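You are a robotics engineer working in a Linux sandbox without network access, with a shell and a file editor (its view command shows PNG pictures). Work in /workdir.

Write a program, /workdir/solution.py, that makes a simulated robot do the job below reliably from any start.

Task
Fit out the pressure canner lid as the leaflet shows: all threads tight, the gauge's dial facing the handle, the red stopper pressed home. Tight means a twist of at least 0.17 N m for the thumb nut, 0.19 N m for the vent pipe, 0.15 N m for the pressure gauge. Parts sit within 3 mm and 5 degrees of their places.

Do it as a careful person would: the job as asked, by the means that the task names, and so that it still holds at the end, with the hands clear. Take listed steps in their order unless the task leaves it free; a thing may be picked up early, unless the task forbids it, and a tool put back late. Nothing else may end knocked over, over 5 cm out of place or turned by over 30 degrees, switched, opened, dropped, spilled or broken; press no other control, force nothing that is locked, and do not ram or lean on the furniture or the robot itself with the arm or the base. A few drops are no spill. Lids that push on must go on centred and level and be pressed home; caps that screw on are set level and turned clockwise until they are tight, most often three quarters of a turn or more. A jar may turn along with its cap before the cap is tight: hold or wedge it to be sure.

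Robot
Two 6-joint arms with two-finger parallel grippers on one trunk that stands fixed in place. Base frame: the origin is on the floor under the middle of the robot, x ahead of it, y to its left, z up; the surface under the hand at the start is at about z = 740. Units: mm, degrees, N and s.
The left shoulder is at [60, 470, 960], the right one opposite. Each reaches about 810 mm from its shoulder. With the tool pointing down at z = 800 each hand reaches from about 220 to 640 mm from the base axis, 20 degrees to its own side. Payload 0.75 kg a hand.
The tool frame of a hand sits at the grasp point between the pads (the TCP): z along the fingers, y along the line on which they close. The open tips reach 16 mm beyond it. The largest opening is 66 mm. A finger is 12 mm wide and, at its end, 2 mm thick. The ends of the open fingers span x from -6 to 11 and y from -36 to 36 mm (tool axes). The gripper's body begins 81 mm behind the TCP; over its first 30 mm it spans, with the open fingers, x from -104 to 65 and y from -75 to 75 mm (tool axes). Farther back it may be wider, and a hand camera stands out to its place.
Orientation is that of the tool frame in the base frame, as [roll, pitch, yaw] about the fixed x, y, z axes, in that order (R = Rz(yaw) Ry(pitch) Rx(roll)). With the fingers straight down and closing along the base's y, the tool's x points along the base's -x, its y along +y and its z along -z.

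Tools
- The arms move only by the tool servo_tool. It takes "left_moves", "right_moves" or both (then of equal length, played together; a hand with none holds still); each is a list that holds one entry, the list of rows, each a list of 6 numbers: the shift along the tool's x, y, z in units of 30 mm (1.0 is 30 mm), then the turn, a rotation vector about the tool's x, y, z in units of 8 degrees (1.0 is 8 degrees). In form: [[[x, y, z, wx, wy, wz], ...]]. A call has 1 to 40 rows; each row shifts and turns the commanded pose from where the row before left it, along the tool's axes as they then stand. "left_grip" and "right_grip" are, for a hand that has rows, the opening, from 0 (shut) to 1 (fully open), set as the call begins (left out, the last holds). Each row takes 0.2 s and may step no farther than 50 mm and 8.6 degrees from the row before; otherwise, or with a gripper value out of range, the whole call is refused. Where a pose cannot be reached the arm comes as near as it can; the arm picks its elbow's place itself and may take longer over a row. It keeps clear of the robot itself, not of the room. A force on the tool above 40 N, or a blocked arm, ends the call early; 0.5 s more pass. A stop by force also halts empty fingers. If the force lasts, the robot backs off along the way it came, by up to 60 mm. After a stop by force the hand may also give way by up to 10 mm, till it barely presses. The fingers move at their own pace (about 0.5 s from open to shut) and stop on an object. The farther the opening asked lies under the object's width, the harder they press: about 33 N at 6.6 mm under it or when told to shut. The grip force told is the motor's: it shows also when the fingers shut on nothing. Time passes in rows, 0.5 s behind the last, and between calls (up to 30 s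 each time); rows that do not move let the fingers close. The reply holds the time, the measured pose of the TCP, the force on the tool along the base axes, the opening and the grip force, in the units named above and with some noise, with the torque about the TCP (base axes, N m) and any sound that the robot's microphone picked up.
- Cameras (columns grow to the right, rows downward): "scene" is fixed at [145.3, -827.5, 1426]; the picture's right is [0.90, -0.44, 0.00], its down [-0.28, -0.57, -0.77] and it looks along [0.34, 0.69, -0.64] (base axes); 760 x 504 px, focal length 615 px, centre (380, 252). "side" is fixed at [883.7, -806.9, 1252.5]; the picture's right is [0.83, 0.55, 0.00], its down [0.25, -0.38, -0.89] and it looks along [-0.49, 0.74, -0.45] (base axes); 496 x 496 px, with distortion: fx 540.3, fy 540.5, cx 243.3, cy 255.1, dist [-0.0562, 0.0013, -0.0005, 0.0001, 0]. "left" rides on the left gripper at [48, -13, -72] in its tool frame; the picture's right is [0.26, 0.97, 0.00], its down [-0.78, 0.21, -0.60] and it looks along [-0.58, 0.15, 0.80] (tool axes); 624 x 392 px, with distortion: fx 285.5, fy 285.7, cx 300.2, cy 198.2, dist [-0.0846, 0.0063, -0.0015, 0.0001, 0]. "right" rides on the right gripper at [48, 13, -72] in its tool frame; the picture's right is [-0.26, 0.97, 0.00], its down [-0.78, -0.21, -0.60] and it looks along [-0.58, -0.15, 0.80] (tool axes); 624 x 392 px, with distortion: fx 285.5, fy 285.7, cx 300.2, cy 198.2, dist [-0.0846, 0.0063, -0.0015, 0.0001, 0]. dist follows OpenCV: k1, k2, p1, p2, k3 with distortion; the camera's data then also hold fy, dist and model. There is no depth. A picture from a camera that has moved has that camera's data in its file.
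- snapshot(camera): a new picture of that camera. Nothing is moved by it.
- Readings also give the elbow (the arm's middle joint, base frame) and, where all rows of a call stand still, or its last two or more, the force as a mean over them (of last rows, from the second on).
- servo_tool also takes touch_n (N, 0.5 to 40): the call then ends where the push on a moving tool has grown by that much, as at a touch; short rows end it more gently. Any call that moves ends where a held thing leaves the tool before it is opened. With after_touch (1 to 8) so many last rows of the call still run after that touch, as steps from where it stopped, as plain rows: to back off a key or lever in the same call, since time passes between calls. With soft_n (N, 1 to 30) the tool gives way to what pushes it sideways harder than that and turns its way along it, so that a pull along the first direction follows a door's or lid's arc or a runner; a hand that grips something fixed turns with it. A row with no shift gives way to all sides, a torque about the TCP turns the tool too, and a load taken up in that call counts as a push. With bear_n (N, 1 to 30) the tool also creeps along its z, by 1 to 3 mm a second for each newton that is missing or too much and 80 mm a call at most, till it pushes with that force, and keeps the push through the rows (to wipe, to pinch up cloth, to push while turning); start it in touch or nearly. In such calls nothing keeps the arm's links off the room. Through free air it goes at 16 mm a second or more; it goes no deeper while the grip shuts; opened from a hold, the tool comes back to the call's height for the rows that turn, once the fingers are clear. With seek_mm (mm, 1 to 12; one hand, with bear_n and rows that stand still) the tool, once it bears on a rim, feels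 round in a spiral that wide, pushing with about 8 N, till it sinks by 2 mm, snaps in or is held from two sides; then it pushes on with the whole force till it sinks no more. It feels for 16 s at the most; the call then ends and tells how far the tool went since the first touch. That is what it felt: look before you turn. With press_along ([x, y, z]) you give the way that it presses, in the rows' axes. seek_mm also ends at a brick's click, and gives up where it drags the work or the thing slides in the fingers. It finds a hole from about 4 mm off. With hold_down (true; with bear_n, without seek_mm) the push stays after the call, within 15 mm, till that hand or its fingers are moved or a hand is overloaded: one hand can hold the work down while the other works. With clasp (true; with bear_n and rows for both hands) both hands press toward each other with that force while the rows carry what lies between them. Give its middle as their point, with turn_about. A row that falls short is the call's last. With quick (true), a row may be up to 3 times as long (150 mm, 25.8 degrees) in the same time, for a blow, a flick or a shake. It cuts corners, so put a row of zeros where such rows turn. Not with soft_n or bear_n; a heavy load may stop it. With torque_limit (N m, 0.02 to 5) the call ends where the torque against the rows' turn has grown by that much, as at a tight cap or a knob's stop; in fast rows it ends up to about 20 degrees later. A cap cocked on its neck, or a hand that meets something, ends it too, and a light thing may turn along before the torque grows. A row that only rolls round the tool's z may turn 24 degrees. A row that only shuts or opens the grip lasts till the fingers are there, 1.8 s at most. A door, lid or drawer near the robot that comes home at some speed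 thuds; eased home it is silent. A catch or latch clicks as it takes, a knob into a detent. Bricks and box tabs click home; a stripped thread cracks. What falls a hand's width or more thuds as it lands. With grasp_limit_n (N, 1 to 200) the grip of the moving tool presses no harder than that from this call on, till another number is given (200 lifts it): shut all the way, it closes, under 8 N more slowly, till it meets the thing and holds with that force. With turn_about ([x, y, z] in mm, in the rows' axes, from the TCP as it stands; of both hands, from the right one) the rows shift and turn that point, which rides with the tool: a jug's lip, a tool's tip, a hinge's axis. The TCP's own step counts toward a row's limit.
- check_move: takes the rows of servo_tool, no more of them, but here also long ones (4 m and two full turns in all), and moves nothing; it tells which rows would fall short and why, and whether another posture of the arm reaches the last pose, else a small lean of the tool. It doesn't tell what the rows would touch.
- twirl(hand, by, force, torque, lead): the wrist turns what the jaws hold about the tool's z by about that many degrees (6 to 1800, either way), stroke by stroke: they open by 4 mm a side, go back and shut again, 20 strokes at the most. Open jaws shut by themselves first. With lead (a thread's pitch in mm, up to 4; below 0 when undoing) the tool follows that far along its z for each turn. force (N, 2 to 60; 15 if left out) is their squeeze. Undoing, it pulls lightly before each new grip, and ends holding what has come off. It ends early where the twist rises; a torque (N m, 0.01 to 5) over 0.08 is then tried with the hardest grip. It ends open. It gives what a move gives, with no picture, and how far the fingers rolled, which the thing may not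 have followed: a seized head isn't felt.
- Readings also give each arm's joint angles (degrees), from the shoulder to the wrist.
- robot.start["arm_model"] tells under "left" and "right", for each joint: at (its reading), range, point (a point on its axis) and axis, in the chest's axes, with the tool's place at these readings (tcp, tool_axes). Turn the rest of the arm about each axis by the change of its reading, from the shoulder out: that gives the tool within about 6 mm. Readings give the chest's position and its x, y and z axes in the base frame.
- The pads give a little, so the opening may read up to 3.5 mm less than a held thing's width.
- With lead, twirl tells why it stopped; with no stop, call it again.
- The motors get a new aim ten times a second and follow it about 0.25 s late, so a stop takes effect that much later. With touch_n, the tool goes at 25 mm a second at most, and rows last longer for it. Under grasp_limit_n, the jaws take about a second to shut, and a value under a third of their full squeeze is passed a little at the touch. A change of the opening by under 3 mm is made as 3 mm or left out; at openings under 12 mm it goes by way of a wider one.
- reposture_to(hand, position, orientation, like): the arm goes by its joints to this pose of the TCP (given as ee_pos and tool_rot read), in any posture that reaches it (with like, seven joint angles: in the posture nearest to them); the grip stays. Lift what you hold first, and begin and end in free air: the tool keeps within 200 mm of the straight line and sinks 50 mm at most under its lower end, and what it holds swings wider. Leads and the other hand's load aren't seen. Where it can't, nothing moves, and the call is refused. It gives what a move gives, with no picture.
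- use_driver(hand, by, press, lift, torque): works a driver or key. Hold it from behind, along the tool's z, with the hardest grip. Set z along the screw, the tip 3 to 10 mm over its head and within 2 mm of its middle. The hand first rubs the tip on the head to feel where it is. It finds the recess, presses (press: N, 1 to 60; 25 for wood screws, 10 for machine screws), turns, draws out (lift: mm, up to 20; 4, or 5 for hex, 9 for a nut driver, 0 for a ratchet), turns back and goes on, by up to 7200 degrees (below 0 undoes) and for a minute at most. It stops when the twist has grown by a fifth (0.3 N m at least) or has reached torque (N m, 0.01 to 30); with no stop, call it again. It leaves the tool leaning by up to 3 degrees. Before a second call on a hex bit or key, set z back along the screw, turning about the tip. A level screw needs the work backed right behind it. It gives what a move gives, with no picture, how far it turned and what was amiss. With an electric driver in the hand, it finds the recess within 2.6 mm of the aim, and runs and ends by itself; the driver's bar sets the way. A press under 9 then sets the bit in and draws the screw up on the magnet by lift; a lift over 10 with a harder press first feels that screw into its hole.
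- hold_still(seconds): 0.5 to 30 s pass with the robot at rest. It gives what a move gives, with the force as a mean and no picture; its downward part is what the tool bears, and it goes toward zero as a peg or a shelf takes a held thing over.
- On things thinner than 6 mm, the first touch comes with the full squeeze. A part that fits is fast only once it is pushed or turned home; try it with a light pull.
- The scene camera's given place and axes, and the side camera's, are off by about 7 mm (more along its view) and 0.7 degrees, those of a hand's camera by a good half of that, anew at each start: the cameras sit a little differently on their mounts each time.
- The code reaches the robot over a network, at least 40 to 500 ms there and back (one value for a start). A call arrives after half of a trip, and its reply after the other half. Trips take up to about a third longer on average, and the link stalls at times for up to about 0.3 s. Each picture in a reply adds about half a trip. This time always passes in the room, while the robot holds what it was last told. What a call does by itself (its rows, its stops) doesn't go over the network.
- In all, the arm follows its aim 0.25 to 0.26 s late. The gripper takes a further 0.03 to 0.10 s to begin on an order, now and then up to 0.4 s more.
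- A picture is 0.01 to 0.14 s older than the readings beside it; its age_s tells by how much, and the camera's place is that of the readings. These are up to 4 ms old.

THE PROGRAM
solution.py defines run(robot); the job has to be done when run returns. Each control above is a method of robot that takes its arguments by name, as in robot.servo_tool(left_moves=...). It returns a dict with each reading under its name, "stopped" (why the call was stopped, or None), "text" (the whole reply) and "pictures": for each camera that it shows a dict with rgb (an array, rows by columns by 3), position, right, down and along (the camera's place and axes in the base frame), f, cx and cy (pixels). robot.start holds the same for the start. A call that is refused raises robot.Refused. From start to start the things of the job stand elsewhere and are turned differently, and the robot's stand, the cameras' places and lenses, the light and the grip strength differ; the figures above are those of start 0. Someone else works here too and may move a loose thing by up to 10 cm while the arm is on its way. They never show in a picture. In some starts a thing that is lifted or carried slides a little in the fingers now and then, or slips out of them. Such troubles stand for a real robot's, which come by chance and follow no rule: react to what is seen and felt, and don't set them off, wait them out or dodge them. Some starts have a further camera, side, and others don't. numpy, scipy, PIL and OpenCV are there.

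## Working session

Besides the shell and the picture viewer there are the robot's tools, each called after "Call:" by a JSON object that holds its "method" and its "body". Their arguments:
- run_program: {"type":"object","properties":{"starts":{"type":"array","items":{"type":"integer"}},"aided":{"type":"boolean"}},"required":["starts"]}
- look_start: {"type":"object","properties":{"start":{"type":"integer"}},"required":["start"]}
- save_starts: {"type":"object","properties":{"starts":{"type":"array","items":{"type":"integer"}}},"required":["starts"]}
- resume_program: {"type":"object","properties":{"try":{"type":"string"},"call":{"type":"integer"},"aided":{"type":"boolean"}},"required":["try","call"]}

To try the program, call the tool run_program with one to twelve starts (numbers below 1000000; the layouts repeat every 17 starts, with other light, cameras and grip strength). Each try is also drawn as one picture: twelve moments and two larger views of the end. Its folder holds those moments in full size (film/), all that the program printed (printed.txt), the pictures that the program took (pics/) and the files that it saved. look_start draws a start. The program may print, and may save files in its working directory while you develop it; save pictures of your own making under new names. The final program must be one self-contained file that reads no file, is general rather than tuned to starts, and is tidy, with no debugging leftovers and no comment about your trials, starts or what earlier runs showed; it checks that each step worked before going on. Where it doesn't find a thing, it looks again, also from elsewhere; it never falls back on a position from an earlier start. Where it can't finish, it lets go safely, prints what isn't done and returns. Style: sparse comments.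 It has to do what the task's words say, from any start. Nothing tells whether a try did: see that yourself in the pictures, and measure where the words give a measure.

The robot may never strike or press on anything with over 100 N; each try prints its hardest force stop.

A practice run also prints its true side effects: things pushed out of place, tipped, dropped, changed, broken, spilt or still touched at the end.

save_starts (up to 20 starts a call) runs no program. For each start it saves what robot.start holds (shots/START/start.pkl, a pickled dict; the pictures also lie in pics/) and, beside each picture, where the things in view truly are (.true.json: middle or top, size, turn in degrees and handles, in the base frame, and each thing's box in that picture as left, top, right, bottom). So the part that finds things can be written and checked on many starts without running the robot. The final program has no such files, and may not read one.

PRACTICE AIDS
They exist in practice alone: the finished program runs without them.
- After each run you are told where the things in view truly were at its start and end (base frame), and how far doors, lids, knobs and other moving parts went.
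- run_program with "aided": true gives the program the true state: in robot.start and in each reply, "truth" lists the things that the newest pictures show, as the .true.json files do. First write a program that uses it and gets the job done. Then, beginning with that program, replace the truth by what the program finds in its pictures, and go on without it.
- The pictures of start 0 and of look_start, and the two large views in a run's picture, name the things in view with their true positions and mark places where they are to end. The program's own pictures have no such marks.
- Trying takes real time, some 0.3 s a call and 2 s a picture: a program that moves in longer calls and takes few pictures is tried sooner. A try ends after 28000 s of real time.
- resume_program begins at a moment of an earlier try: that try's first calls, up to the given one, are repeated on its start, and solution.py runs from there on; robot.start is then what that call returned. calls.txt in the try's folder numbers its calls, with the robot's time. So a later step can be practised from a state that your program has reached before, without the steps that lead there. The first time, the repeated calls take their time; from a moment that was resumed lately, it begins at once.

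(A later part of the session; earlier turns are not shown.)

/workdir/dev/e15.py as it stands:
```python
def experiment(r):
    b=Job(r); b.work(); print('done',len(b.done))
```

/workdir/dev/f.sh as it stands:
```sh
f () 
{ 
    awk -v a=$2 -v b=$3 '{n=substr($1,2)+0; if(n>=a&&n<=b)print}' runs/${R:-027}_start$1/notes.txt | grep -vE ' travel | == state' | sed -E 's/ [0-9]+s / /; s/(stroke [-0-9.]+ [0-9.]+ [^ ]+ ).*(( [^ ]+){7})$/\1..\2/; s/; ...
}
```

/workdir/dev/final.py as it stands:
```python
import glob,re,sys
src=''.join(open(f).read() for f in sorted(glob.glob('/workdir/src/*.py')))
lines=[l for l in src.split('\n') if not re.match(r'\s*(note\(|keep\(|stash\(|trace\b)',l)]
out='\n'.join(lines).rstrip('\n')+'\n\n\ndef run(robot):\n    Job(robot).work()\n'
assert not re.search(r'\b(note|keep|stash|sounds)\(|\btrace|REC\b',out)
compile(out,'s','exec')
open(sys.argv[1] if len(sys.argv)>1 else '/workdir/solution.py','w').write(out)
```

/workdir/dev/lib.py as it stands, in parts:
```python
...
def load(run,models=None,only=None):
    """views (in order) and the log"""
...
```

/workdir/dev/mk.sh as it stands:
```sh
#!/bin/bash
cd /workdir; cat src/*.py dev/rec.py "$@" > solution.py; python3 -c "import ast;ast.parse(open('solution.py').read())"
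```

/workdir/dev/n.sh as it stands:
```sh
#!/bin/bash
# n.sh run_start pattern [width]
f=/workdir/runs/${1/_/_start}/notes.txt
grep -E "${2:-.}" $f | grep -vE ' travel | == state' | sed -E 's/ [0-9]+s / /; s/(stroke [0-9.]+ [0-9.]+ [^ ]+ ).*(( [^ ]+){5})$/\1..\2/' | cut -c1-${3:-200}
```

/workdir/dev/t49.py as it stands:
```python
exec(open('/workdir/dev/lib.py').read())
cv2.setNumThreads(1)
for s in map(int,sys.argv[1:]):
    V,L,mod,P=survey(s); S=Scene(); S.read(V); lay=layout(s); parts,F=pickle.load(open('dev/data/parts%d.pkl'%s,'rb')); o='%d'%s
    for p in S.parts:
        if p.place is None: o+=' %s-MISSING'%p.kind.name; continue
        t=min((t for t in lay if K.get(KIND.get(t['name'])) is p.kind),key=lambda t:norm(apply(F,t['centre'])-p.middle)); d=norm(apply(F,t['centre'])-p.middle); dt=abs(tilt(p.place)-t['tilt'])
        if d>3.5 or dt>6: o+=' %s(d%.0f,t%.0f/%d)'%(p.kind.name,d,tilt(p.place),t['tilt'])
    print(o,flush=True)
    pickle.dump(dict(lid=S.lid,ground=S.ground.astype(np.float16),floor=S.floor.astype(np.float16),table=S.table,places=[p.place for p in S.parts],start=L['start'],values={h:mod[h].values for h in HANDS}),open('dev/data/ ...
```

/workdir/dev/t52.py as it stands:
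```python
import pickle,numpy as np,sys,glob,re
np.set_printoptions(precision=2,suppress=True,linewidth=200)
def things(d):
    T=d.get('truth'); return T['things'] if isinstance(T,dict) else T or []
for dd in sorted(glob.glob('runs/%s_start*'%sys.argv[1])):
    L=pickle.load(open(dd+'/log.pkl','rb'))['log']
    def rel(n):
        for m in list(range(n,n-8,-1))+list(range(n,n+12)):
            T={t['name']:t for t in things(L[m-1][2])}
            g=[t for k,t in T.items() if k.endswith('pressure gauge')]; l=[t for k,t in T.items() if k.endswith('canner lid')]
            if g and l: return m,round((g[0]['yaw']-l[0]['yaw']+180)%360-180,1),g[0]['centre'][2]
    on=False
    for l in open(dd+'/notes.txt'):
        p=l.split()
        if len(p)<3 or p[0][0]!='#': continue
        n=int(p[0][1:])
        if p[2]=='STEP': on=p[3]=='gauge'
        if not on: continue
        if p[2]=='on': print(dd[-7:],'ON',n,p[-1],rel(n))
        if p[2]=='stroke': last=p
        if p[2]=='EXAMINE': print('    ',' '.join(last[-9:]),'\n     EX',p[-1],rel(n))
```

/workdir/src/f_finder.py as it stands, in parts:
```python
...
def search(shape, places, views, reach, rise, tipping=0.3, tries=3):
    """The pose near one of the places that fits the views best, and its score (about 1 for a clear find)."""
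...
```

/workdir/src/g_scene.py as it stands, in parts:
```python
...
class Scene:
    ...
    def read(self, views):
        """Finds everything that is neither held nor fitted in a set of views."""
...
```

```bash
cd /workdir && nproc && (python3 dev/t49.py 0 3 & python3 dev/t49.py 5 9 & python3 dev/t49.py 11 14 & wait) 2>&1 | tail; timeout 300 python3 dev/t51.py 11 14 2>&1 | tail -4; dev/mk.sh dev/e15.py && python3 dev/lint.py && rm -rf dev/src_029 && cp -r src dev/src_029
```

```text
2
0
5
11
3
9
14
11 lid  523  -97    0  h10 <-120,20,0> n5 n7 w0 w3 p8 g16 s2 <-30,0,0> r0 r0 r0 = 53
14 lid  490   -1    1  h2 <-60,20,0> n3 <-60,20,-90> n0 w0 <-60,20,60> w0 p8 g8 <-60,20,0> s0 <-30,0,0> r0 r1 r1 = 24
unused globals ['run']
unused methods []
unread attrs {'wide', 'lastreply'}
unknown attrs {'SPREAD'}
unused in stash {'replies', 'robots'}
unused in run {'REC'}
long lines 11
```

Call:
{"method": "run_program", "body": {"starts": [31,33,45,36,38,42,44,46], "aided": true}}

```text
start 31: the program ran to its end; ended at 2066 s after 1255 calls; force stops 0; side effects: none; picture: runs/034_start31/film.png
truly, at the start (base frame, mm): canner lid middle [490.0, -5.0, 780.0], turned -90.0 degrees; bridge handle middle [640.0, 292.0, 763.0], turned -167.0 degrees; sealing washer middle [475.0, 310.0, 759.0], turned -90.0 degrees; sealing washer middle [475.0, 250.0, 759.0], turned -90.0 degrees; pressure regulator middle [464.0, -249.0, 773.0], turned -76.0 degrees; weight ring middle [603.0, -236.0, 755.0], turned -70.0 degrees; weight ring middle [654.0, -383.0, 753.0], turned 85.0 degrees; thumb nut middle [346.0, 253.0, 754.0], turned -169.0 degrees; thumb nut middle [531.0, 403.0, 748.0], turned 127.0 degrees; vent pipe middle [353.0, 366.0, 755.0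], turned 177.0 degrees; pressure gauge middle [393.0, -359.0, 761.0], turned 44.0 degrees; safety stopper middle [431.0, 360.0, 759.0], turned -77.0 degrees; canner parts board middle [505.0, 280.0, 751.0], turned -90.0 degrees
truly, at the end (base frame, mm): canner lid middle [457.0, -5.0, 780.0], turned -88.0 degrees; bridge handle middle [457.0, -5.0, 793.0], turned 92.0 degrees; sealing washer middle [532.0, -3.0, 784.0], turned -162.0 degrees; sealing washer middle [384.0, 22.0, 784.0], turned 60.0 degrees; pressure regulator middle [384.0, 21.0, 827.0], turned -72.0 degrees; weight ring middle [385.0, 22.0, 814.0], turned -38.0 degrees; weight ring middle [385.0, 21.0, 824.0], turned -161.0 degrees; thumb nut middle [455.0, 53.0, 818.0], turned -106.0 degrees; thumb nut middle [459.0, -63.0, 818.0], turned -172.0 degrees; vent pipe middle [384.0, 22.0, 808.0], turned 21.0 degrees; pressure gauge middle [533.0, -3.0, 823.0], turned -87.0 degrees; safety stopper middle [393.0, -58.0, 787.0], turned -79.0 degrees; canner parts board middle [505.0, 279.0, 751.0], turned -90.0 degrees; canner parts board middle [505.0, -280.0, 749.0], turned -90.0 degrees
done 11
calls 1255 clock 2066 real 3609 cpu 213

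start 33: the program ran to its end; ended at 2204 s after 1288 calls; force stops 0; side effects: none; picture: runs/034_start33/film.png
truly, at the start (base frame, mm): canner lid middle [512.0, 6.0, 780.0], turned -94.0 degrees; bridge handle middle [665.0, 289.0, 763.0], turned -30.0 degrees; sealing washer middle [477.0, 311.0, 759.0], turned -90.0 degrees; sealing washer middle [477.0, 251.0, 759.0], turned -90.0 degrees; pressure regulator middle [633.0, -254.0, 773.0], turned 124.0 degrees; weight ring middle [489.0, -282.0, 755.0], turned 80.0 degrees; weight ring middle [374.0, -384.0, 755.0], turned -159.0 degrees; thumb nut middle [558.0, 372.0, 758.0], turned 52.0 degrees; thumb nut middle [418.0, 211.0, 758.0], turned -152.0 degrees; vent pipe middle [500.0, 375.0, 759.0], turned 79.0 degrees; pressure gauge middle [557.0, -380.0, 761.0], turned -32.0 degrees; safety stopper middle [347.0, 192.0, 749.0], turned -57.0 degrees; canner parts board middle [507.0, 281.0, 751.0], turned -90.0 degrees; canner parts board middle [509.0, -284.0, 749.0], turned -89.0 degrees
truly, at the end (base frame, mm): canner lid middle [483.0, 5.0, 780.0], turned -93.0 degrees; bridge handle middle [483.0, 5.0, 793.0], turned -93.0 degrees; sealing washer middle [559.0, 1.0, 784.0], turned -169.0 degrees; sealing washer middle [413.0, 39.0, 784.0], turned -80.0 degrees; pressure regulator middle [413.0, 38.0, 827.0], turned 159.0 degrees; weight ring middle [413.0, 37.0, 824.0], turned 135.0 degrees; weight ring middle [413.0, 38.0, 814.0], turned -12.0 degrees; thumb nut middle [486.0, 63.0, 818.0], turned -124.0 degrees; thumb nut middle [480.0, -53.0, 818.0], turned 48.0 degrees; vent pipe middle [413.0, 39.0, 808.0], turned -33.0 degrees; pressure gauge middle [559.0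, 0.0, 823.0], turned -93.0 degrees; safety stopper middle [414.0, -42.0, 787.0], turned 36.0 degrees; canner parts board middle [507.0, -284.0, 749.0], turned -89.0 degrees; canner parts board middle [507.0, 281.0, 751.0], turned -90.0 degrees
done 11
calls 1288 clock 2204 real 3808 cpu 216

start 45: the program ran to its end; ended at 2077 s after 1245 calls; force stops 0; side effects: none; picture: runs/034_start45/film.png
truly, at the start (base frame, mm): canner lid middle [525.0, -100.0, 780.0], turned -90.0 degrees; bridge handle middle [682.0, 209.0, 763.0], turned 141.0 degrees; sealing washer middle [473.0, 207.0, 759.0], turned -91.0 degrees; sealing washer middle [472.0, 147.0, 759.0], turned -91.0 degrees; pressure regulator middle [542.0, -483.0, 773.0], turned -164.0 degrees; weight ring middle [480.0, -397.0, 755.0], turned -18.0 degrees; weight ring middle [561.0, -381.0, 755.0], turned 62.0 degrees; thumb nut middle [312.0, 124.0, 748.0], turned -104.0 degrees; thumb nut middle [395.0, 78.0, 758.0], turned -3.0 degrees; vent pipe middle [383.0, 291.0, 754.0], turned 106.0 degrees; pressure gauge middle [624.0, -378.0, 761.0], turned 70.0 degrees; safety stopper middle [555.0, 265.0, 759.0], turned 21.0 degrees; canner parts board middle [499.0, -374.0, 749.0], turned -93.0 degrees; canner parts board middle [503.0, 176.0, 751.0], turned -91.0 degrees
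truly, at the end (base frame, mm): canner lid middle [494.0, -97.0, 780.0], turned -87.0 degrees; bridge handle middle [493.0, -96.0, 793.0], turned 93.0 degrees; sealing washer middle [569.0, -93.0, 784.0], turned -135.0 degrees; sealing washer middle [421.0, -71.0, 784.0], turned -27.0 degrees; pressure regulator middle [420.0, -70.0, 827.0], turned 47.0 degrees; weight ring middle [421.0, -70.0, 824.0], turned -165.0 degrees; weight ring middle [420.0, -70.0, 814.0], turned -11.0 degrees; thumb nut middle [490.0, -39.0, 818.0], turned 149.0 degrees; thumb nut middle [497.0, -155.0, 818.0], turned -80.0 degrees; vent pipe middle [420.0, -71.0, 808.0], turned 88.0 degrees; pressure gauge middle [569.0, -93.0, 823.0], turned -87.0 degrees; safety stopper middle [430.0, -150.0, 787.0], turned 84.0 degrees; canner parts board middle [499.0, -374.0, 749.0], turned -93.0 degrees
done 11
calls 1245 clock 2077 real 3562 cpu 245

start 36: the program ran to its end; ended at 1906 s after 1221 calls; force stops 0; side effects: none; picture: runs/034_start36/film.png
truly, at the start (base frame, mm): canner lid middle [450.0, -7.0, 780.0], turned -90.0 degrees; bridge handle middle [562.0, 345.0, 767.0], turned -120.0 degrees; sealing washer middle [425.0, 310.0, 759.0], turned -90.0 degrees; sealing washer middle [425.0, 250.0, 759.0], turned -90.0 degrees; pressure regulator middle [433.0, -389.0, 773.0], turned -94.0 degrees; weight ring middle [308.0, -299.0, 755.0], turned 176.0 degrees; weight ring middle [497.0, -291.0, 755.0], turned 12.0 degrees; thumb nut middle [294.0, 193.0, 753.0], turned 161.0 degrees; thumb nut middle [346.0, 401.0, 753.0], turned -68.0 degrees; vent pipe middle [490.0, 232.0, 759.0], turned 25.0 degrees; pressure gauge middle [345.0, -231.0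, 761.0], turned 60.0 degrees; safety stopper middle [415.0, 176.0, 759.0], turned -97.0 degrees; canner parts board middle [455.0, 280.0, 751.0], turned -90.0 degrees; canner parts board middle [455.0, -280.0, 749.0], turned -90.0 degrees
truly, at the end (base frame, mm): canner lid middle [414.0, -15.0, 780.0], turned -88.0 degrees; bridge handle middle [414.0, -15.0, 793.0], turned -87.0 degrees; sealing washer middle [489.0, -11.0, 784.0], turned 122.0 degrees; sealing washer middle [340.0, 13.0, 784.0], turned -103.0 degrees; pressure regulator middle [341.0, 13.0, 827.0], turned 29.0 degrees; weight ring middle [341.0, 13.0, 824.0], turned -16.0 degrees; weight ring middle [341.0, 13.0, 814.0], turned 30.0 degrees; thumb nut middle [416.0, -73.0, 818.0], turned 112.0 degrees; thumb nut middle [411.0, 43.0, 818.0], turned 75.0 degrees; vent pipe middle [341.0, 12.0, 808.0], turned 130.0 degrees; pressure gauge middle [490.0, -12.0, 823.0], turned -88.0 degrees; safety stopper middle [350.0, -67.0, 787.0], turned 114.0 degrees; canner parts board middle [455.0, 280.0, 751.0], turned -90.0 degrees; canner parts board middle [455.0, -280.0, 749.0], turned -90.0 degrees
done 11
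calls 1221 clock 1906 real 3462 cpu 208

start 38: the program ran to its end; ended at 1746 s after 1140 calls; force stops 0; side effects: none; picture: runs/034_start38/film.png
truly, at the start (base frame, mm): canner lid middle [449.0, 50.0, 780.0], turned -86.0 degrees; bridge handle middle [530.0, 371.0, 767.0], turned 168.0 degrees; sealing washer middle [423.0, 365.0, 759.0], turned -89.0 degrees; sealing washer middle [424.0, 305.0, 759.0], turned -89.0 degrees; pressure regulator middle [588.0, -210.0, 773.0], turned 165.0 degrees; weight ring middle [428.0, -333.0, 755.0], turned 11.0 degrees; weight ring middle [330.0, -238.0, 755.0], turned 32.0 degrees; thumb nut middle [457.0, 247.0, 758.0], turned 145.0 degrees; thumb nut middle [306.0, 367.0, 758.0], turned 85.0 degrees; vent pipe middle [366.0, 488.0, 749.0], turned 49.0 degrees; pressure gauge middle [507.0, -226.0, 761.0], turned -52.0 degrees; safety stopper middle [370.0, 228.0, 759.0], turned -140.0 degrees; canner parts board middle [436.0, -232.0, 749.0], turned -95.0 degrees; canner parts board middle [454.0, 336.0, 751.0], turned -89.0 degrees; canner lid leaflet middle [727.0, 5.0, 873.0], turned -89.0 degrees
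truly, at the end (base frame, mm): canner lid middle [417.0, 48.0, 780.0], turned -85.0 degrees; bridge handle middle [417.0, 48.0, 793.0], turned 95.0 degrees; sealing washer middle [342.0, 71.0, 784.0], turned 123.0 degrees; sealing washer middle [492.0, 55.0, 784.0], turned 142.0 degrees; pressure regulator middle [343.0, 72.0, 827.0], turned -132.0 degrees; weight ring middle [343.0, 73.0, 814.0], turned 179.0 degrees; weight ring middle [343.0, 73.0, 824.0], turned 157.0 degrees; thumb nut middle [412.0, 106.0, 818.0], turned -154.0 degrees; thumb nut middle [421.0, -10.0, 818.0], turned 165.0 degrees; vent pipe middle [342.0, 72.0, 808.0], turned -101.0 degrees; pressure gauge middle [492.0, 54.0, 823.0], turned -84.0 degrees; safety stopper middle [355.0, -7.0, 787.0], turned 91.0 degrees; canner parts board middle [454.0, 336.0, 751.0], turned -89.0 degrees; canner parts board middle [436.0, -232.0, 749.0], turned -95.0 degrees
Setback: the fingers do not get round the vent pipe
done 11
calls 1140 clock 1746 real 2924 cpu 194

start 42: the program ran to its end; ended at 2073 s after 1277 calls; force stops 0; side effects: none; picture: runs/034_start42/film.png
truly, at the start (base frame, mm): canner lid middle [522.0, -8.0, 780.0], turned -89.0 degrees; bridge handle middle [619.0, 283.0, 767.0], turned -76.0 degrees; sealing washer middle [480.0, 298.0, 759.0], turned -92.0 degrees; sealing washer middle [477.0, 238.0, 759.0], turned -92.0 degrees; pressure regulator middle [643.0, -306.0, 773.0], turned -55.0 degrees; weight ring middle [411.0, -282.0, 755.0], turned 87.0 degrees; weight ring middle [403.0, -363.0, 755.0], turned -177.0 degrees; thumb nut middle [345.0, 263.0, 753.0], turned -136.0 degrees; thumb nut middle [474.0, 361.0, 758.0], turned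 73.0 degrees; vent pipe middle [408.0, 329.0, 759.0], turned -168.0 degrees; pressure gauge middle [495.0, -317.0, 761.0], turned 154.0 degrees; safety stopper middle [452.0, 183.0, 759.0], turned -175.0 degrees; canner parts board middle [506.0, -282.0, 749.0], turned -91.0 degrees; canner parts board middle [509.0, 266.0, 751.0], turned -92.0 degrees; canner lid leaflet middle [778.0, 27.0, 873.0], turned -89.0 degrees
truly, at the end (base frame, mm): canner lid middle [490.0, -8.0, 780.0], turned -89.0 degrees; bridge handle middle [490.0, -8.0, 793.0], turned -88.0 degrees; sealing washer middle [417.0, 20.0, 784.0], turned 52.0 degrees; sealing washer middle [565.0, -6.0, 784.0], turned 121.0 degrees; pressure regulator middle [417.0, 19.0, 827.0], turned -102.0 degrees; weight ring middle [416.0, 19.0, 824.0], turned -41.0 degrees; weight ring middle [417.0, 19.0, 814.0], turned 20.0 degrees; thumb nut middle [488.0, 49.0, 818.0], turned -97.0 degrees; thumb nut middle [491.0, -66.0, 818.0], turned 130.0 degrees; vent pipe middle [417.0, 20.0, 808.0], turned 135.0 degrees; pressure gauge middle [566.0, -7.0, 823.0], turned -88.0 degrees; safety stopper middle [425.0, -60.0, 787.0], turned -106.0 degrees; canner parts board middle [506.0, -282.0, 749.0], turned -91.0 degrees; canner parts board middle [508.0, 267.0, 751.0], turned -92.0 degrees
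done 11
calls 1277 clock 2073 real 3630 cpu 222

start 44: the program ran to its end; ended at 1842 s after 1225 calls; force stops 0; side effects: none; picture: runs/034_start44/film.png
truly, at the start (base frame, mm): canner lid middle [491.0, 1.0, 780.0], turned 86.0 degrees; bridge handle middle [693.0, 314.0, 762.0], turned 54.0 degrees; sealing washer middle [475.0, 310.0, 759.0], turned -90.0 degrees; sealing washer middle [475.0, 250.0, 759.0], turned -90.0 degrees; pressure regulator middle [494.0, -259.0, 773.0], turned -166.0 degrees; weight ring middle [357.0, -329.0, 755.0], turned -95.0 degrees; weight ring middle [481.0, -385.0, 755.0], turned 28.0 degrees; thumb nut middle [357.0, 271.0, 758.0], turned 37.0 degrees; thumb nut middle [405.0, 177.0, 758.0], turned 0.0 degrees; vent pipe middle [540.0, 381.0, 759.0], turned -5.0 degrees; pressure gauge middle [426.0, -311.0, 761.0], turned -112.0 degrees; safety stopper middle [472.0, 360.0, 759.0], turned 100.0 degrees; canner parts board middle [505.0, 280.0, 751.0], turned -90.0 degrees; canner parts board middle [505.0, -280.0, 749.0], turned -90.0 degrees
truly, at the end (base frame, mm): canner lid middle [462.0, 2.0, 780.0], turned 85.0 degrees; bridge handle middle [461.0, 2.0, 793.0], turned -95.0 degrees; sealing washer middle [386.0, 8.0, 784.0], turned -65.0 degrees; sealing washer middle [531.0, -34.0, 784.0], turned 42.0 degrees; pressure regulator middle [531.0, -33.0, 827.0], turned 52.0 degrees; weight ring middle [531.0, -33.0, 824.0], turned 110.0 degrees; weight ring middle [531.0, -33.0, 814.0], turned -83.0 degrees; thumb nut middle [467.0, 60.0, 818.0], turned 107.0 degrees; thumb nut middle [457.0, -56.0, 818.0], turned 110.0 degrees; vent pipe middle [532.0, -34.0, 808.0],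 turned 57.0 degrees; pressure gauge middle [387.0, 8.0, 823.0], turned 86.0 degrees; safety stopper middle [532.0, 46.0, 787.0], turned -164.0 degrees; canner parts board middle [505.0, -280.0, 749.0], turned -90.0 degrees; canner parts board middle [505.0, 280.0, 751.0], turned -90.0 degrees
done 11
calls 1225 clock 1842 real 2959 cpu 216

start 46: the program ran to its end; ended at 2024 s after 1100 calls; force stops 0; side effects: none; picture: runs/034_start46/film.png
truly, at the start (base frame, mm): canner lid middle [451.0, -3.0, 780.0], turned -91.0 degrees; bridge handle middle [576.0, 344.0, 767.0], turned 136.0 degrees; sealing washer middle [427.0, 320.0, 759.0], turned -92.0 degrees; sealing washer middle [425.0, 260.0, 759.0], turned -92.0 degrees; pressure regulator middle [308.0, -312.0, 773.0], turned 177.0 degrees; weight ring middle [592.0, -272.0, 755.0], turned 96.0 degrees; weight ring middle [582.0, -384.0, 755.0], turned -92.0 degrees; thumb nut middle [430.0, 195.0, 758.0], turned 134.0 degrees; thumb nut middle [273.0, 337.0, 748.0], turned 98.0 degrees; vent pipe middle [355.0, 209.0, 759.0], turned -161.0 degrees; pressure gauge middle [477.0, -360.0, 761.0], turned -26.0 degrees; safety stopper middle [480.0, 275.0, 759.0], turned 110.0 degrees; canner parts board middle [456.0, 289.0, 751.0], turned -92.0 degrees; canner parts board middle [455.0, -280.0, 749.0], turned -90.0 degrees; canner lid leaflet middle [728.0, 12.0, 873.0], turned -90.0 degrees
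truly, at the end (base frame, mm): canner lid middle [420.0, -4.0, 780.0], turned -88.0 degrees; bridge handle middle [420.0, -4.0, 793.0], turned 92.0 degrees; sealing washer middle [496.0, -1.0, 784.0], turned -136.0 degrees; sealing washer middle [347.0, 24.0, 784.0], turned 118.0 degrees; pressure regulator middle [347.0, 25.0, 827.0], turned 2.0 degrees; weight ring middle [347.0, 24.0, 824.0], turned 140.0 degrees; weight ring middle [348.0, 25.0, 814.0], turned -170.0 degrees; thumb nut middle [419.0, 54.0, 818.0], turned -17.0 degrees; thumb nut middle [422.0, -62.0, 818.0], turned 123.0 degrees; vent pipe middle [347.0, 24.0, 808.0], turned -72.0 degrees; pressure gauge middle [496.0, -2.0, 823.0], turned -88.0 degrees; safety stopper middle [355.0, -56.0, 787.0], turned -38.0 degrees; canner parts board middle [456.0, 289.0, 751.0], turned -92.0 degrees; canner parts board middle [455.0, -280.0, 749.0], turned -90.0 degrees
done 11
calls 1100 clock 2024 real 3365 cpu 191
```

```bash
cd /workdir && ls runs | tail -24 | tr '\n' ' '; echo; for s in 31 33 45 36 38 42 44 46; do echo "== $s"; dev/n.sh 034_$s 'TROUBLE|!!|TIGHT|REFUSED|thread |draw near|put down|insert .* [2-6] \[' 150; done; python3 dev/t52.py 034 2>&1 | tail -12
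```

```text
027_start10 027_start12 027_start2 027_start3 027_start4 027_start6 027_start8 027_start9 028_start17 028_start18 028_start22 028_start24 028_start30 028_start31 028_start32 028_start33 034_start31 034_start33 034_start36 034_start38 034_start42 034_start44 034_start45 034_start46 
== 31
#953 thread 2.50 False False
#1092 !! None heard: snap
== 33
#578 thread -41.37 False False
#1013 thread 1.17 False False
#1120 !! None heard: snap
== 45
#192 put down thumb nut 2.48 [357.0 0.0 777.5] 0.00
#667 insert washer of the gauge 2 [0.8 0.8 6.2] [-0.3 2.4 -2.2] [0.3 2.3 -5.6] [0.4 2.2 -9.8] [0.4 1.9 -10.1] [-3.0 5.9 3.5]
#1018 thread 0.04 False False
#1068 !! None heard: snap
== 36
#968 thread 0.08 False False
#1093 !! None heard: snap
== 38
#646 TROUBLE the fingers do not get round the vent pipe
#898 thread 1.73 False False
#965 insert stopper 2 [1.2 0.9 2.1] [0.5 -0.4 2.1] [1.9 -0.5 0.4] [1.0 0.1 -1.5] [-0.3 0.5 -6.0] [-6.8 10.7 2.4]
#988 !! None heard: snap
== 42
#966 thread 2.34 False False
#1093 !! None heard: snap
== 44
#1003 thread 1.79 False False
#1052 !! None heard: snap
== 46
#887 thread -0.94 False False
#938 !! None heard: snap
start42 ON 832 -1.52 (832, -1.0, 829.0)
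     #955 1558s stroke -0.38 53.90 4:0.38 2:0.38 
     EX 0.82 (966, 1.0, 823.0)
start44 ON 882 -0.73 (882, 0.0, 829.0)
     16:0.20 15:0.20 13:0.22 11:0.31 9:0.24 7:0.28 6:0.32 4:0.27 2:0.34 
     EX 1.06 (1003, 1.0, 823.0)
start45 ON 886 -0.62 (886, -1.0, 829.0)
     16:0.16 14:0.21 12:0.23 10:0.26 8:0.29 6:0.31 4:0.31 2:0.33 0:0.28 
     EX -0.58 (1018, 0.0, 823.0)
start46 ON 762 -0.29 (762, 0.0, 829.0)
     16:0.19 14:0.18 12:0.24 10:0.29 8:0.28 6:0.32 4:0.30 2:0.33 0:0.29 
     EX -1.23 (887, 1.0, 823.0)
```

```bash
cd /workdir && . dev/f.sh; R=034 f 38 628 668 170; echo; for s in 31 33 45 36 38 42 44 46; do python3 - <<EOF
import re
L=open('/workdir/runs/034_start$s/notes.txt').read().split('\n'); o=[];last=None;step=None
for l in L:
    if ' stroke ' in l: last=l
    m=re.search('== state done (.*)',l)
    if m and last: o.append(m.group(1).split()[-1]+' '+' '.join(last.split()[-3:])); last=None
print($s,' | '.join(o))
EOF
done; ls runs/034_start38
```

```text
#628 shut [-0.5 0.4 0.1] 23.40 24.60
#635 stroke 0.27 23.40 1129:0.07 1084:0.02 1039:0.05 994:0.01 949:0.00 904:0.07 873:0.07
#641 lid 0.68 [-0.2 0.1 0.1] 0.02
#641 regrip 0.67 [0.0 -0.0 0.3] -0.00
#646 TROUBLE the fingers do not get round the vent pipe
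#652 STEP vent pipe
#660 lid 0.65 [0.9 -0.5 1.5] 0.35
#660 EXAMINE vent pipe 0.79 [-0.1 -0.1 3.7] 0.67 62.46
#663 lid 0.69 [-0.3 0.1 -0.1] 0.00
#663 regrip 0.66 [0.0 -0.0 0.1] 0.00
#667 shut [0.6 0.3 -0.1] 23.40 24.60

31 nut -6:0.17 -8:0.26 -10:0.38 | nut -17:0.24 -19:0.29 -21:0.33 | pipe -6:0.30 -7:0.33 -9:0.35 | gauge 7:0.29 5:0.28 3:0.34
33 nut -2:0.26 -3:0.30 -5:0.32 | nut -38:0.28 -40:0.26 -41:0.35 | pipe -1:0.27 -3:0.34 -5:0.37 | gauge 5:0.34 3:0.32 1:0.29
45 nut -29:0.12 -31:0.14 -37:0.36 | nut -12:0.23 -14:0.32 -16:0.30 | pipe 6:0.25 4:0.26 3:0.42 | gauge 4:0.31 2:0.33 0:0.28
36 nut -29:0.09 -35:0.27 -36:0.37 | nut -6:0.18 -8:0.30 -10:0.33 | pipe 15:0.10 9:0.15 5:0.38 | gauge 3:0.30 2:0.26 0:0.46
38 nut -22:0.19 -24:0.30 -25:0.36 | nut -19:0.29 -21:0.25 -23:0.33 | pipe -7:0.30 -9:0.29 -11:0.46 | gauge 6:0.34 4:0.37 2:0.30
42 nut 7:0.30 5:0.26 3:0.34 | nut -6:0.29 -7:0.31 -9:0.33 | pipe -4:0.25 -6:0.35 -8:0.34 | gauge 53.90 4:0.38 2:0.38
44 nut -26:0.30 -28:0.31 -29:0.39 | nut 4:0.18 2:0.30 1:0.32 | pipe -20:0.32 -22:0.29 -23:0.37 | gauge 6:0.32 4:0.27 2:0.34
46 nut -8:0.24 -10:0.24 -12:0.41 | nut 2:0.19 1:0.32 -1:0.30 | pipe -1:0.28 -3:0.35 -5:0.32 | gauge 4:0.30 2:0.33 0:0.29
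calls.txt
film
film.png
log.pkl
notes.txt
pics
printed.txt
solution.py
```

View /workdir/runs/034_start45/film.png

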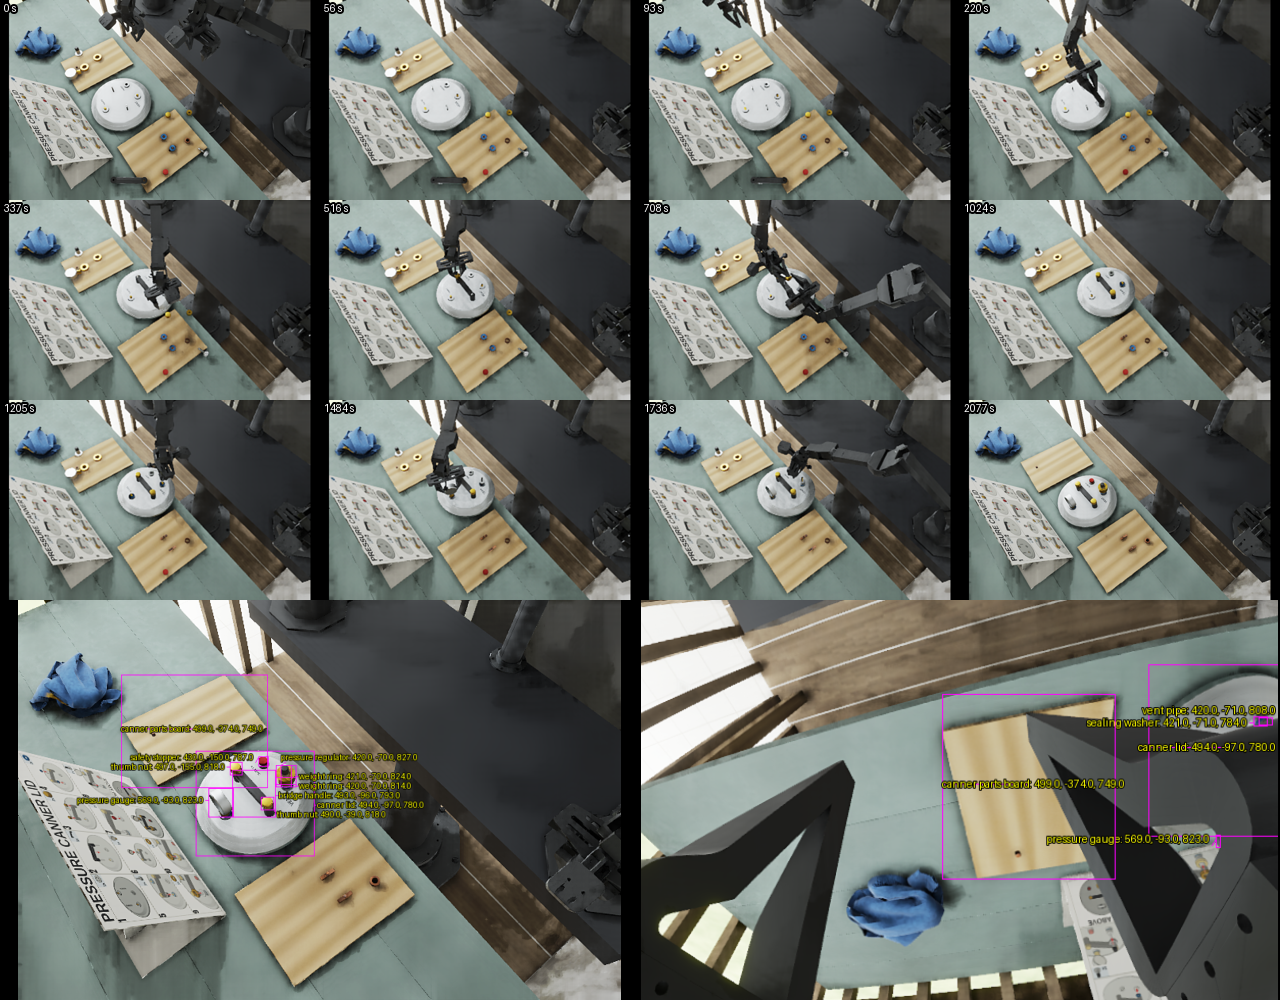

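```bash
cd /workdir && python3 - <<'EOF'
import pickle,numpy as np
np.set_printoptions(precision=1,suppress=True,linewidth=200)
L=pickle.load(open('runs/034_start38/log.pkl','rb'))
for n in range(636,653):
    name,k,d=L['log'][n-1]
    h='left' if 'left_moves' in k or k.get('hand')=='left' or k.get('camera')=='left' else 'right'
    T=d.get('truth'); T=T['things'] if isinstance(T,dict) else T or []
    if 'left_ee_pos' in d: print(n,name[:6],h,len(k.get(h+'_moves',[[]])[0]),np.array(d[h+'_ee_pos']),d[h+'_tool_rot'],d[h+'_grip_width'],np.array(d[h+'_ft_force']),[(*t['centre'],t['tilt']) for t in T if t['name'].endswith('pipe') or t['name'].endswith('r lid')])
    else: print(n,name)
EOF
```

```text
636 servo_ right 1 [282.9  71.5 809.8] [-177.5, -1.5, 96.6] 23.4 [ 5.2 12.8 -3.3] [(359.0, 51.0, 780.0, 0), (284.0, 72.0, 812.0, 0)]
637 servo_ right 1 [282.9  71.5 809.9] [-177.5, -1.5, 96.6] 36.4 [ 3.8  8.5 -2. ] [(359.0, 51.0, 780.0, 0), (284.0, 72.0, 812.0, 0)]
638 servo_ right 1 [280.6  72.8 822.5] [-178.0, -2.2, 96.7] 42.3 [10.5 24.5 -3.9] [(359.0, 51.0, 780.0, 0), (284.0, 72.0, 812.0, 0)]
639 servo_ right 14 [280.1  71.8 822.9] [-177.0, 0.7, 36.5] 42.3 [ 1.  -0.1 -4.9] [(359.0, 51.0, 780.0, 0), (284.0, 72.0, 812.0, 0)]
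640 repost right 0 [280.2  71.8 823.7] [-177.0, 0.7, 36.5] 42.3 [-0.2 -1.7 -5. ] [(359.0, 51.0, 780.0, 0), (284.0, 72.0, 812.0, 0)]
641 snapshot
642 servo_ right 1 [283.6  73.  824.2] [-176.8, 0.4, 36.5] 36.4 [ -3.9 -10.5   0.8] [(359.0, 51.0, 780.0, 0), (284.0, 72.0, 812.0, 0)]
643 servo_ right 2 [281.5  71.4 821.2] [-177.1, 0.9, 36.5] 36.4 [2.6 5.5 2.7] [(359.0, 51.0, 780.0, 0), (284.0, 72.0, 812.0, 0)]
644 servo_ right 3 [280.7  71.2 810.1] [-177.1, 0.7, 36.4] 36.4 [-0.3 -2.4  3. ] [(359.0, 51.0, 780.0, 0), (284.0, 72.0, 812.0, 0)]
645 servo_ right 2 [281.5  72.6 812.4] [-177.1, 0.8, 36.5] 36.4 [ -9.6 -19.2   0.8] [(359.0, 51.0, 780.0, 0), (284.0, 72.0, 812.0, 0)]
646 servo_ right 2 [280.   69.1 801.2] [-177.4, 1.2, 36.4] 36.4 [ 4.6 11.9  0.2] [(359.0, 51.0, 780.0, 0), (284.0, 72.0, 812.0, 0)]
647 servo_ left 1 [ 248.1  463.7 1031.7] [174.6, 0.6, 178.1] 36.4 [ 1.  -0.1 -0.1] [(359.0, 51.0, 780.0, 0), (284.0, 72.0, 812.0, 0)]
648 servo_ right 1 [280.   68.9 801.1] [-177.4, 1.3, 36.4] 36.4 [ 4.6 10.7  1. ] [(359.0, 51.0, 780.0, 0), (284.0, 72.0, 812.0, 0)]
649 servo_ right 1 [280.   68.8 800.5] [-177.4, 1.3, 36.4] 36.4 [ 7.2 18.3 -2.4] [(359.0, 51.0, 780.0, 0), (284.0, 72.0, 812.0, 0)]
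650 servo_ right 1 [279.9  68.6 800.1] [-177.5, 1.3, 36.4] 52.5 [ 7.1 18.  -2.9] [(359.0, 51.0, 780.0, 0), (284.0, 72.0, 812.0, 0)]
651 servo_ right 4 [279.9  68.7 832.4] [-177.4, 1.4, 36.5] 52.5 [ 2.4  3.8 -7.1] [(359.0, 51.0, 780.0, 0), (284.0, 72.0, 812.0, 0)]
652 servo_ right 11 [281.1  71.8 908.6] [-176.3, -0.4, 36.7] 52.5 [11.8 25.8  0.8] [(359.0, 51.0, 780.0, 0), (284.0, 72.0, 812.0, 0)]
```

```bash
cd /workdir && python3 dev/final.py && python3 dev/lint.py && cp solution.py dev/final_a.py && (python3 -m pyflakes solution.py 2>&1 | head -5; python3 -m pycodestyle --max-line-length=120 solution.py 2>&1 | head -5); grep -nE 'open\(|pickle|truth|aided|print\(|TODO|import ' solution.py; grep -nE '^\s*#|  # ' solution.py | grep -v -- '-----'; python3 - <<'EOF'
import re
s=open('/workdir/solution.py').read()
print('triple blank',len(re.findall(r'\n\n\n\n',s)),'blank in indented',len(re.findall(r'\n\n\n    ',s)),'trailing',len(re.findall(r' \n',s)))
print(s[-420:])
EOF
```

```text
unused globals ['run']
unused methods []
unread attrs {'wide'}
unknown attrs {'SPREAD'}
long lines 0
python3.13: No module named pyflakes
python3.13: No module named pycodestyle
2:import contextlib
3:import copy
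4:import functools
5:import itertools
7:import cv2
8:import numpy as np
9:from scipy import ndimage, sparse
10:from scipy.spatial import ConvexHull
11:from scipy.spatial.transform import Rotation
2262:            print('Not done:', fault)
2273:                print('Setback:', trouble)
198:    # joint offsets, joint sag per N m, shift and turn of the camera on its mount, shift of the shoulder
749:# Each part's frame has its origin at the middle of its foot and z up, as it stands when fitted.
750:# The lid's x axis points to the gauge's port, and the gauge's points away from its dial.
831:# Middle and spread of each tone: logarithms of red over green, blue over green and brightness, against a middle grey.
1106:        self.tries, self.to_go = 0, 0.0  # tries at putting it on; degrees until its thread should be tight
1427:# x, y, z, facing, lean and bank of the left hand; the right hand's are their mirror images.
1616:        if kind is not STOPPER:  # its outline is too round to tell a swing
1780:        # A first view with the wrist turned aside gives the depth.
1871:WRIST_FRICTION, TWIST_DOUBT, HARDEST_TWIST = 0.06, 0.11, 0.45  # N m, as the readings have them
1891:        self.lead = GAUGE_LEAD  # the angle at which the gauge is set on, so that it comes tight facing the handle
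1927:            # Where every try ends at the same height, that height is more likely misjudged.
2088:LID_DISTANCE, LID_ANGLE = 12.0, 8.0  # near enough to a pose that is aimed at
2090:LID_TWIST = 1.15  # N m; the wrist's aim leads by this, and by a step
2091:STRADDLE, CONTACT = 44.0, 57.0  # the open fingers' angle to the handle: clear of it, and touching it on either side
2161:            here, moves = ahead + cost, 0.97 * moves  # a lighter lid moves more easily
triple blank 0 blank in indented 0 trailing 0
  def empty_hands(self):
        for part in self.scene.parts:
            if part.arm:
                self.put_down(part, part.arm)

    def return_lid(self):
        if self.done and move_costs(self.scene.lid, self.home, 42, 22):
            self.stage([])

    def park_both(self):
        for arm in sorted(self.arms, key=lambda a: -a.tool[2, 3]):
            self.park(arm)


def run(robot):
    Job(robot).work()
```

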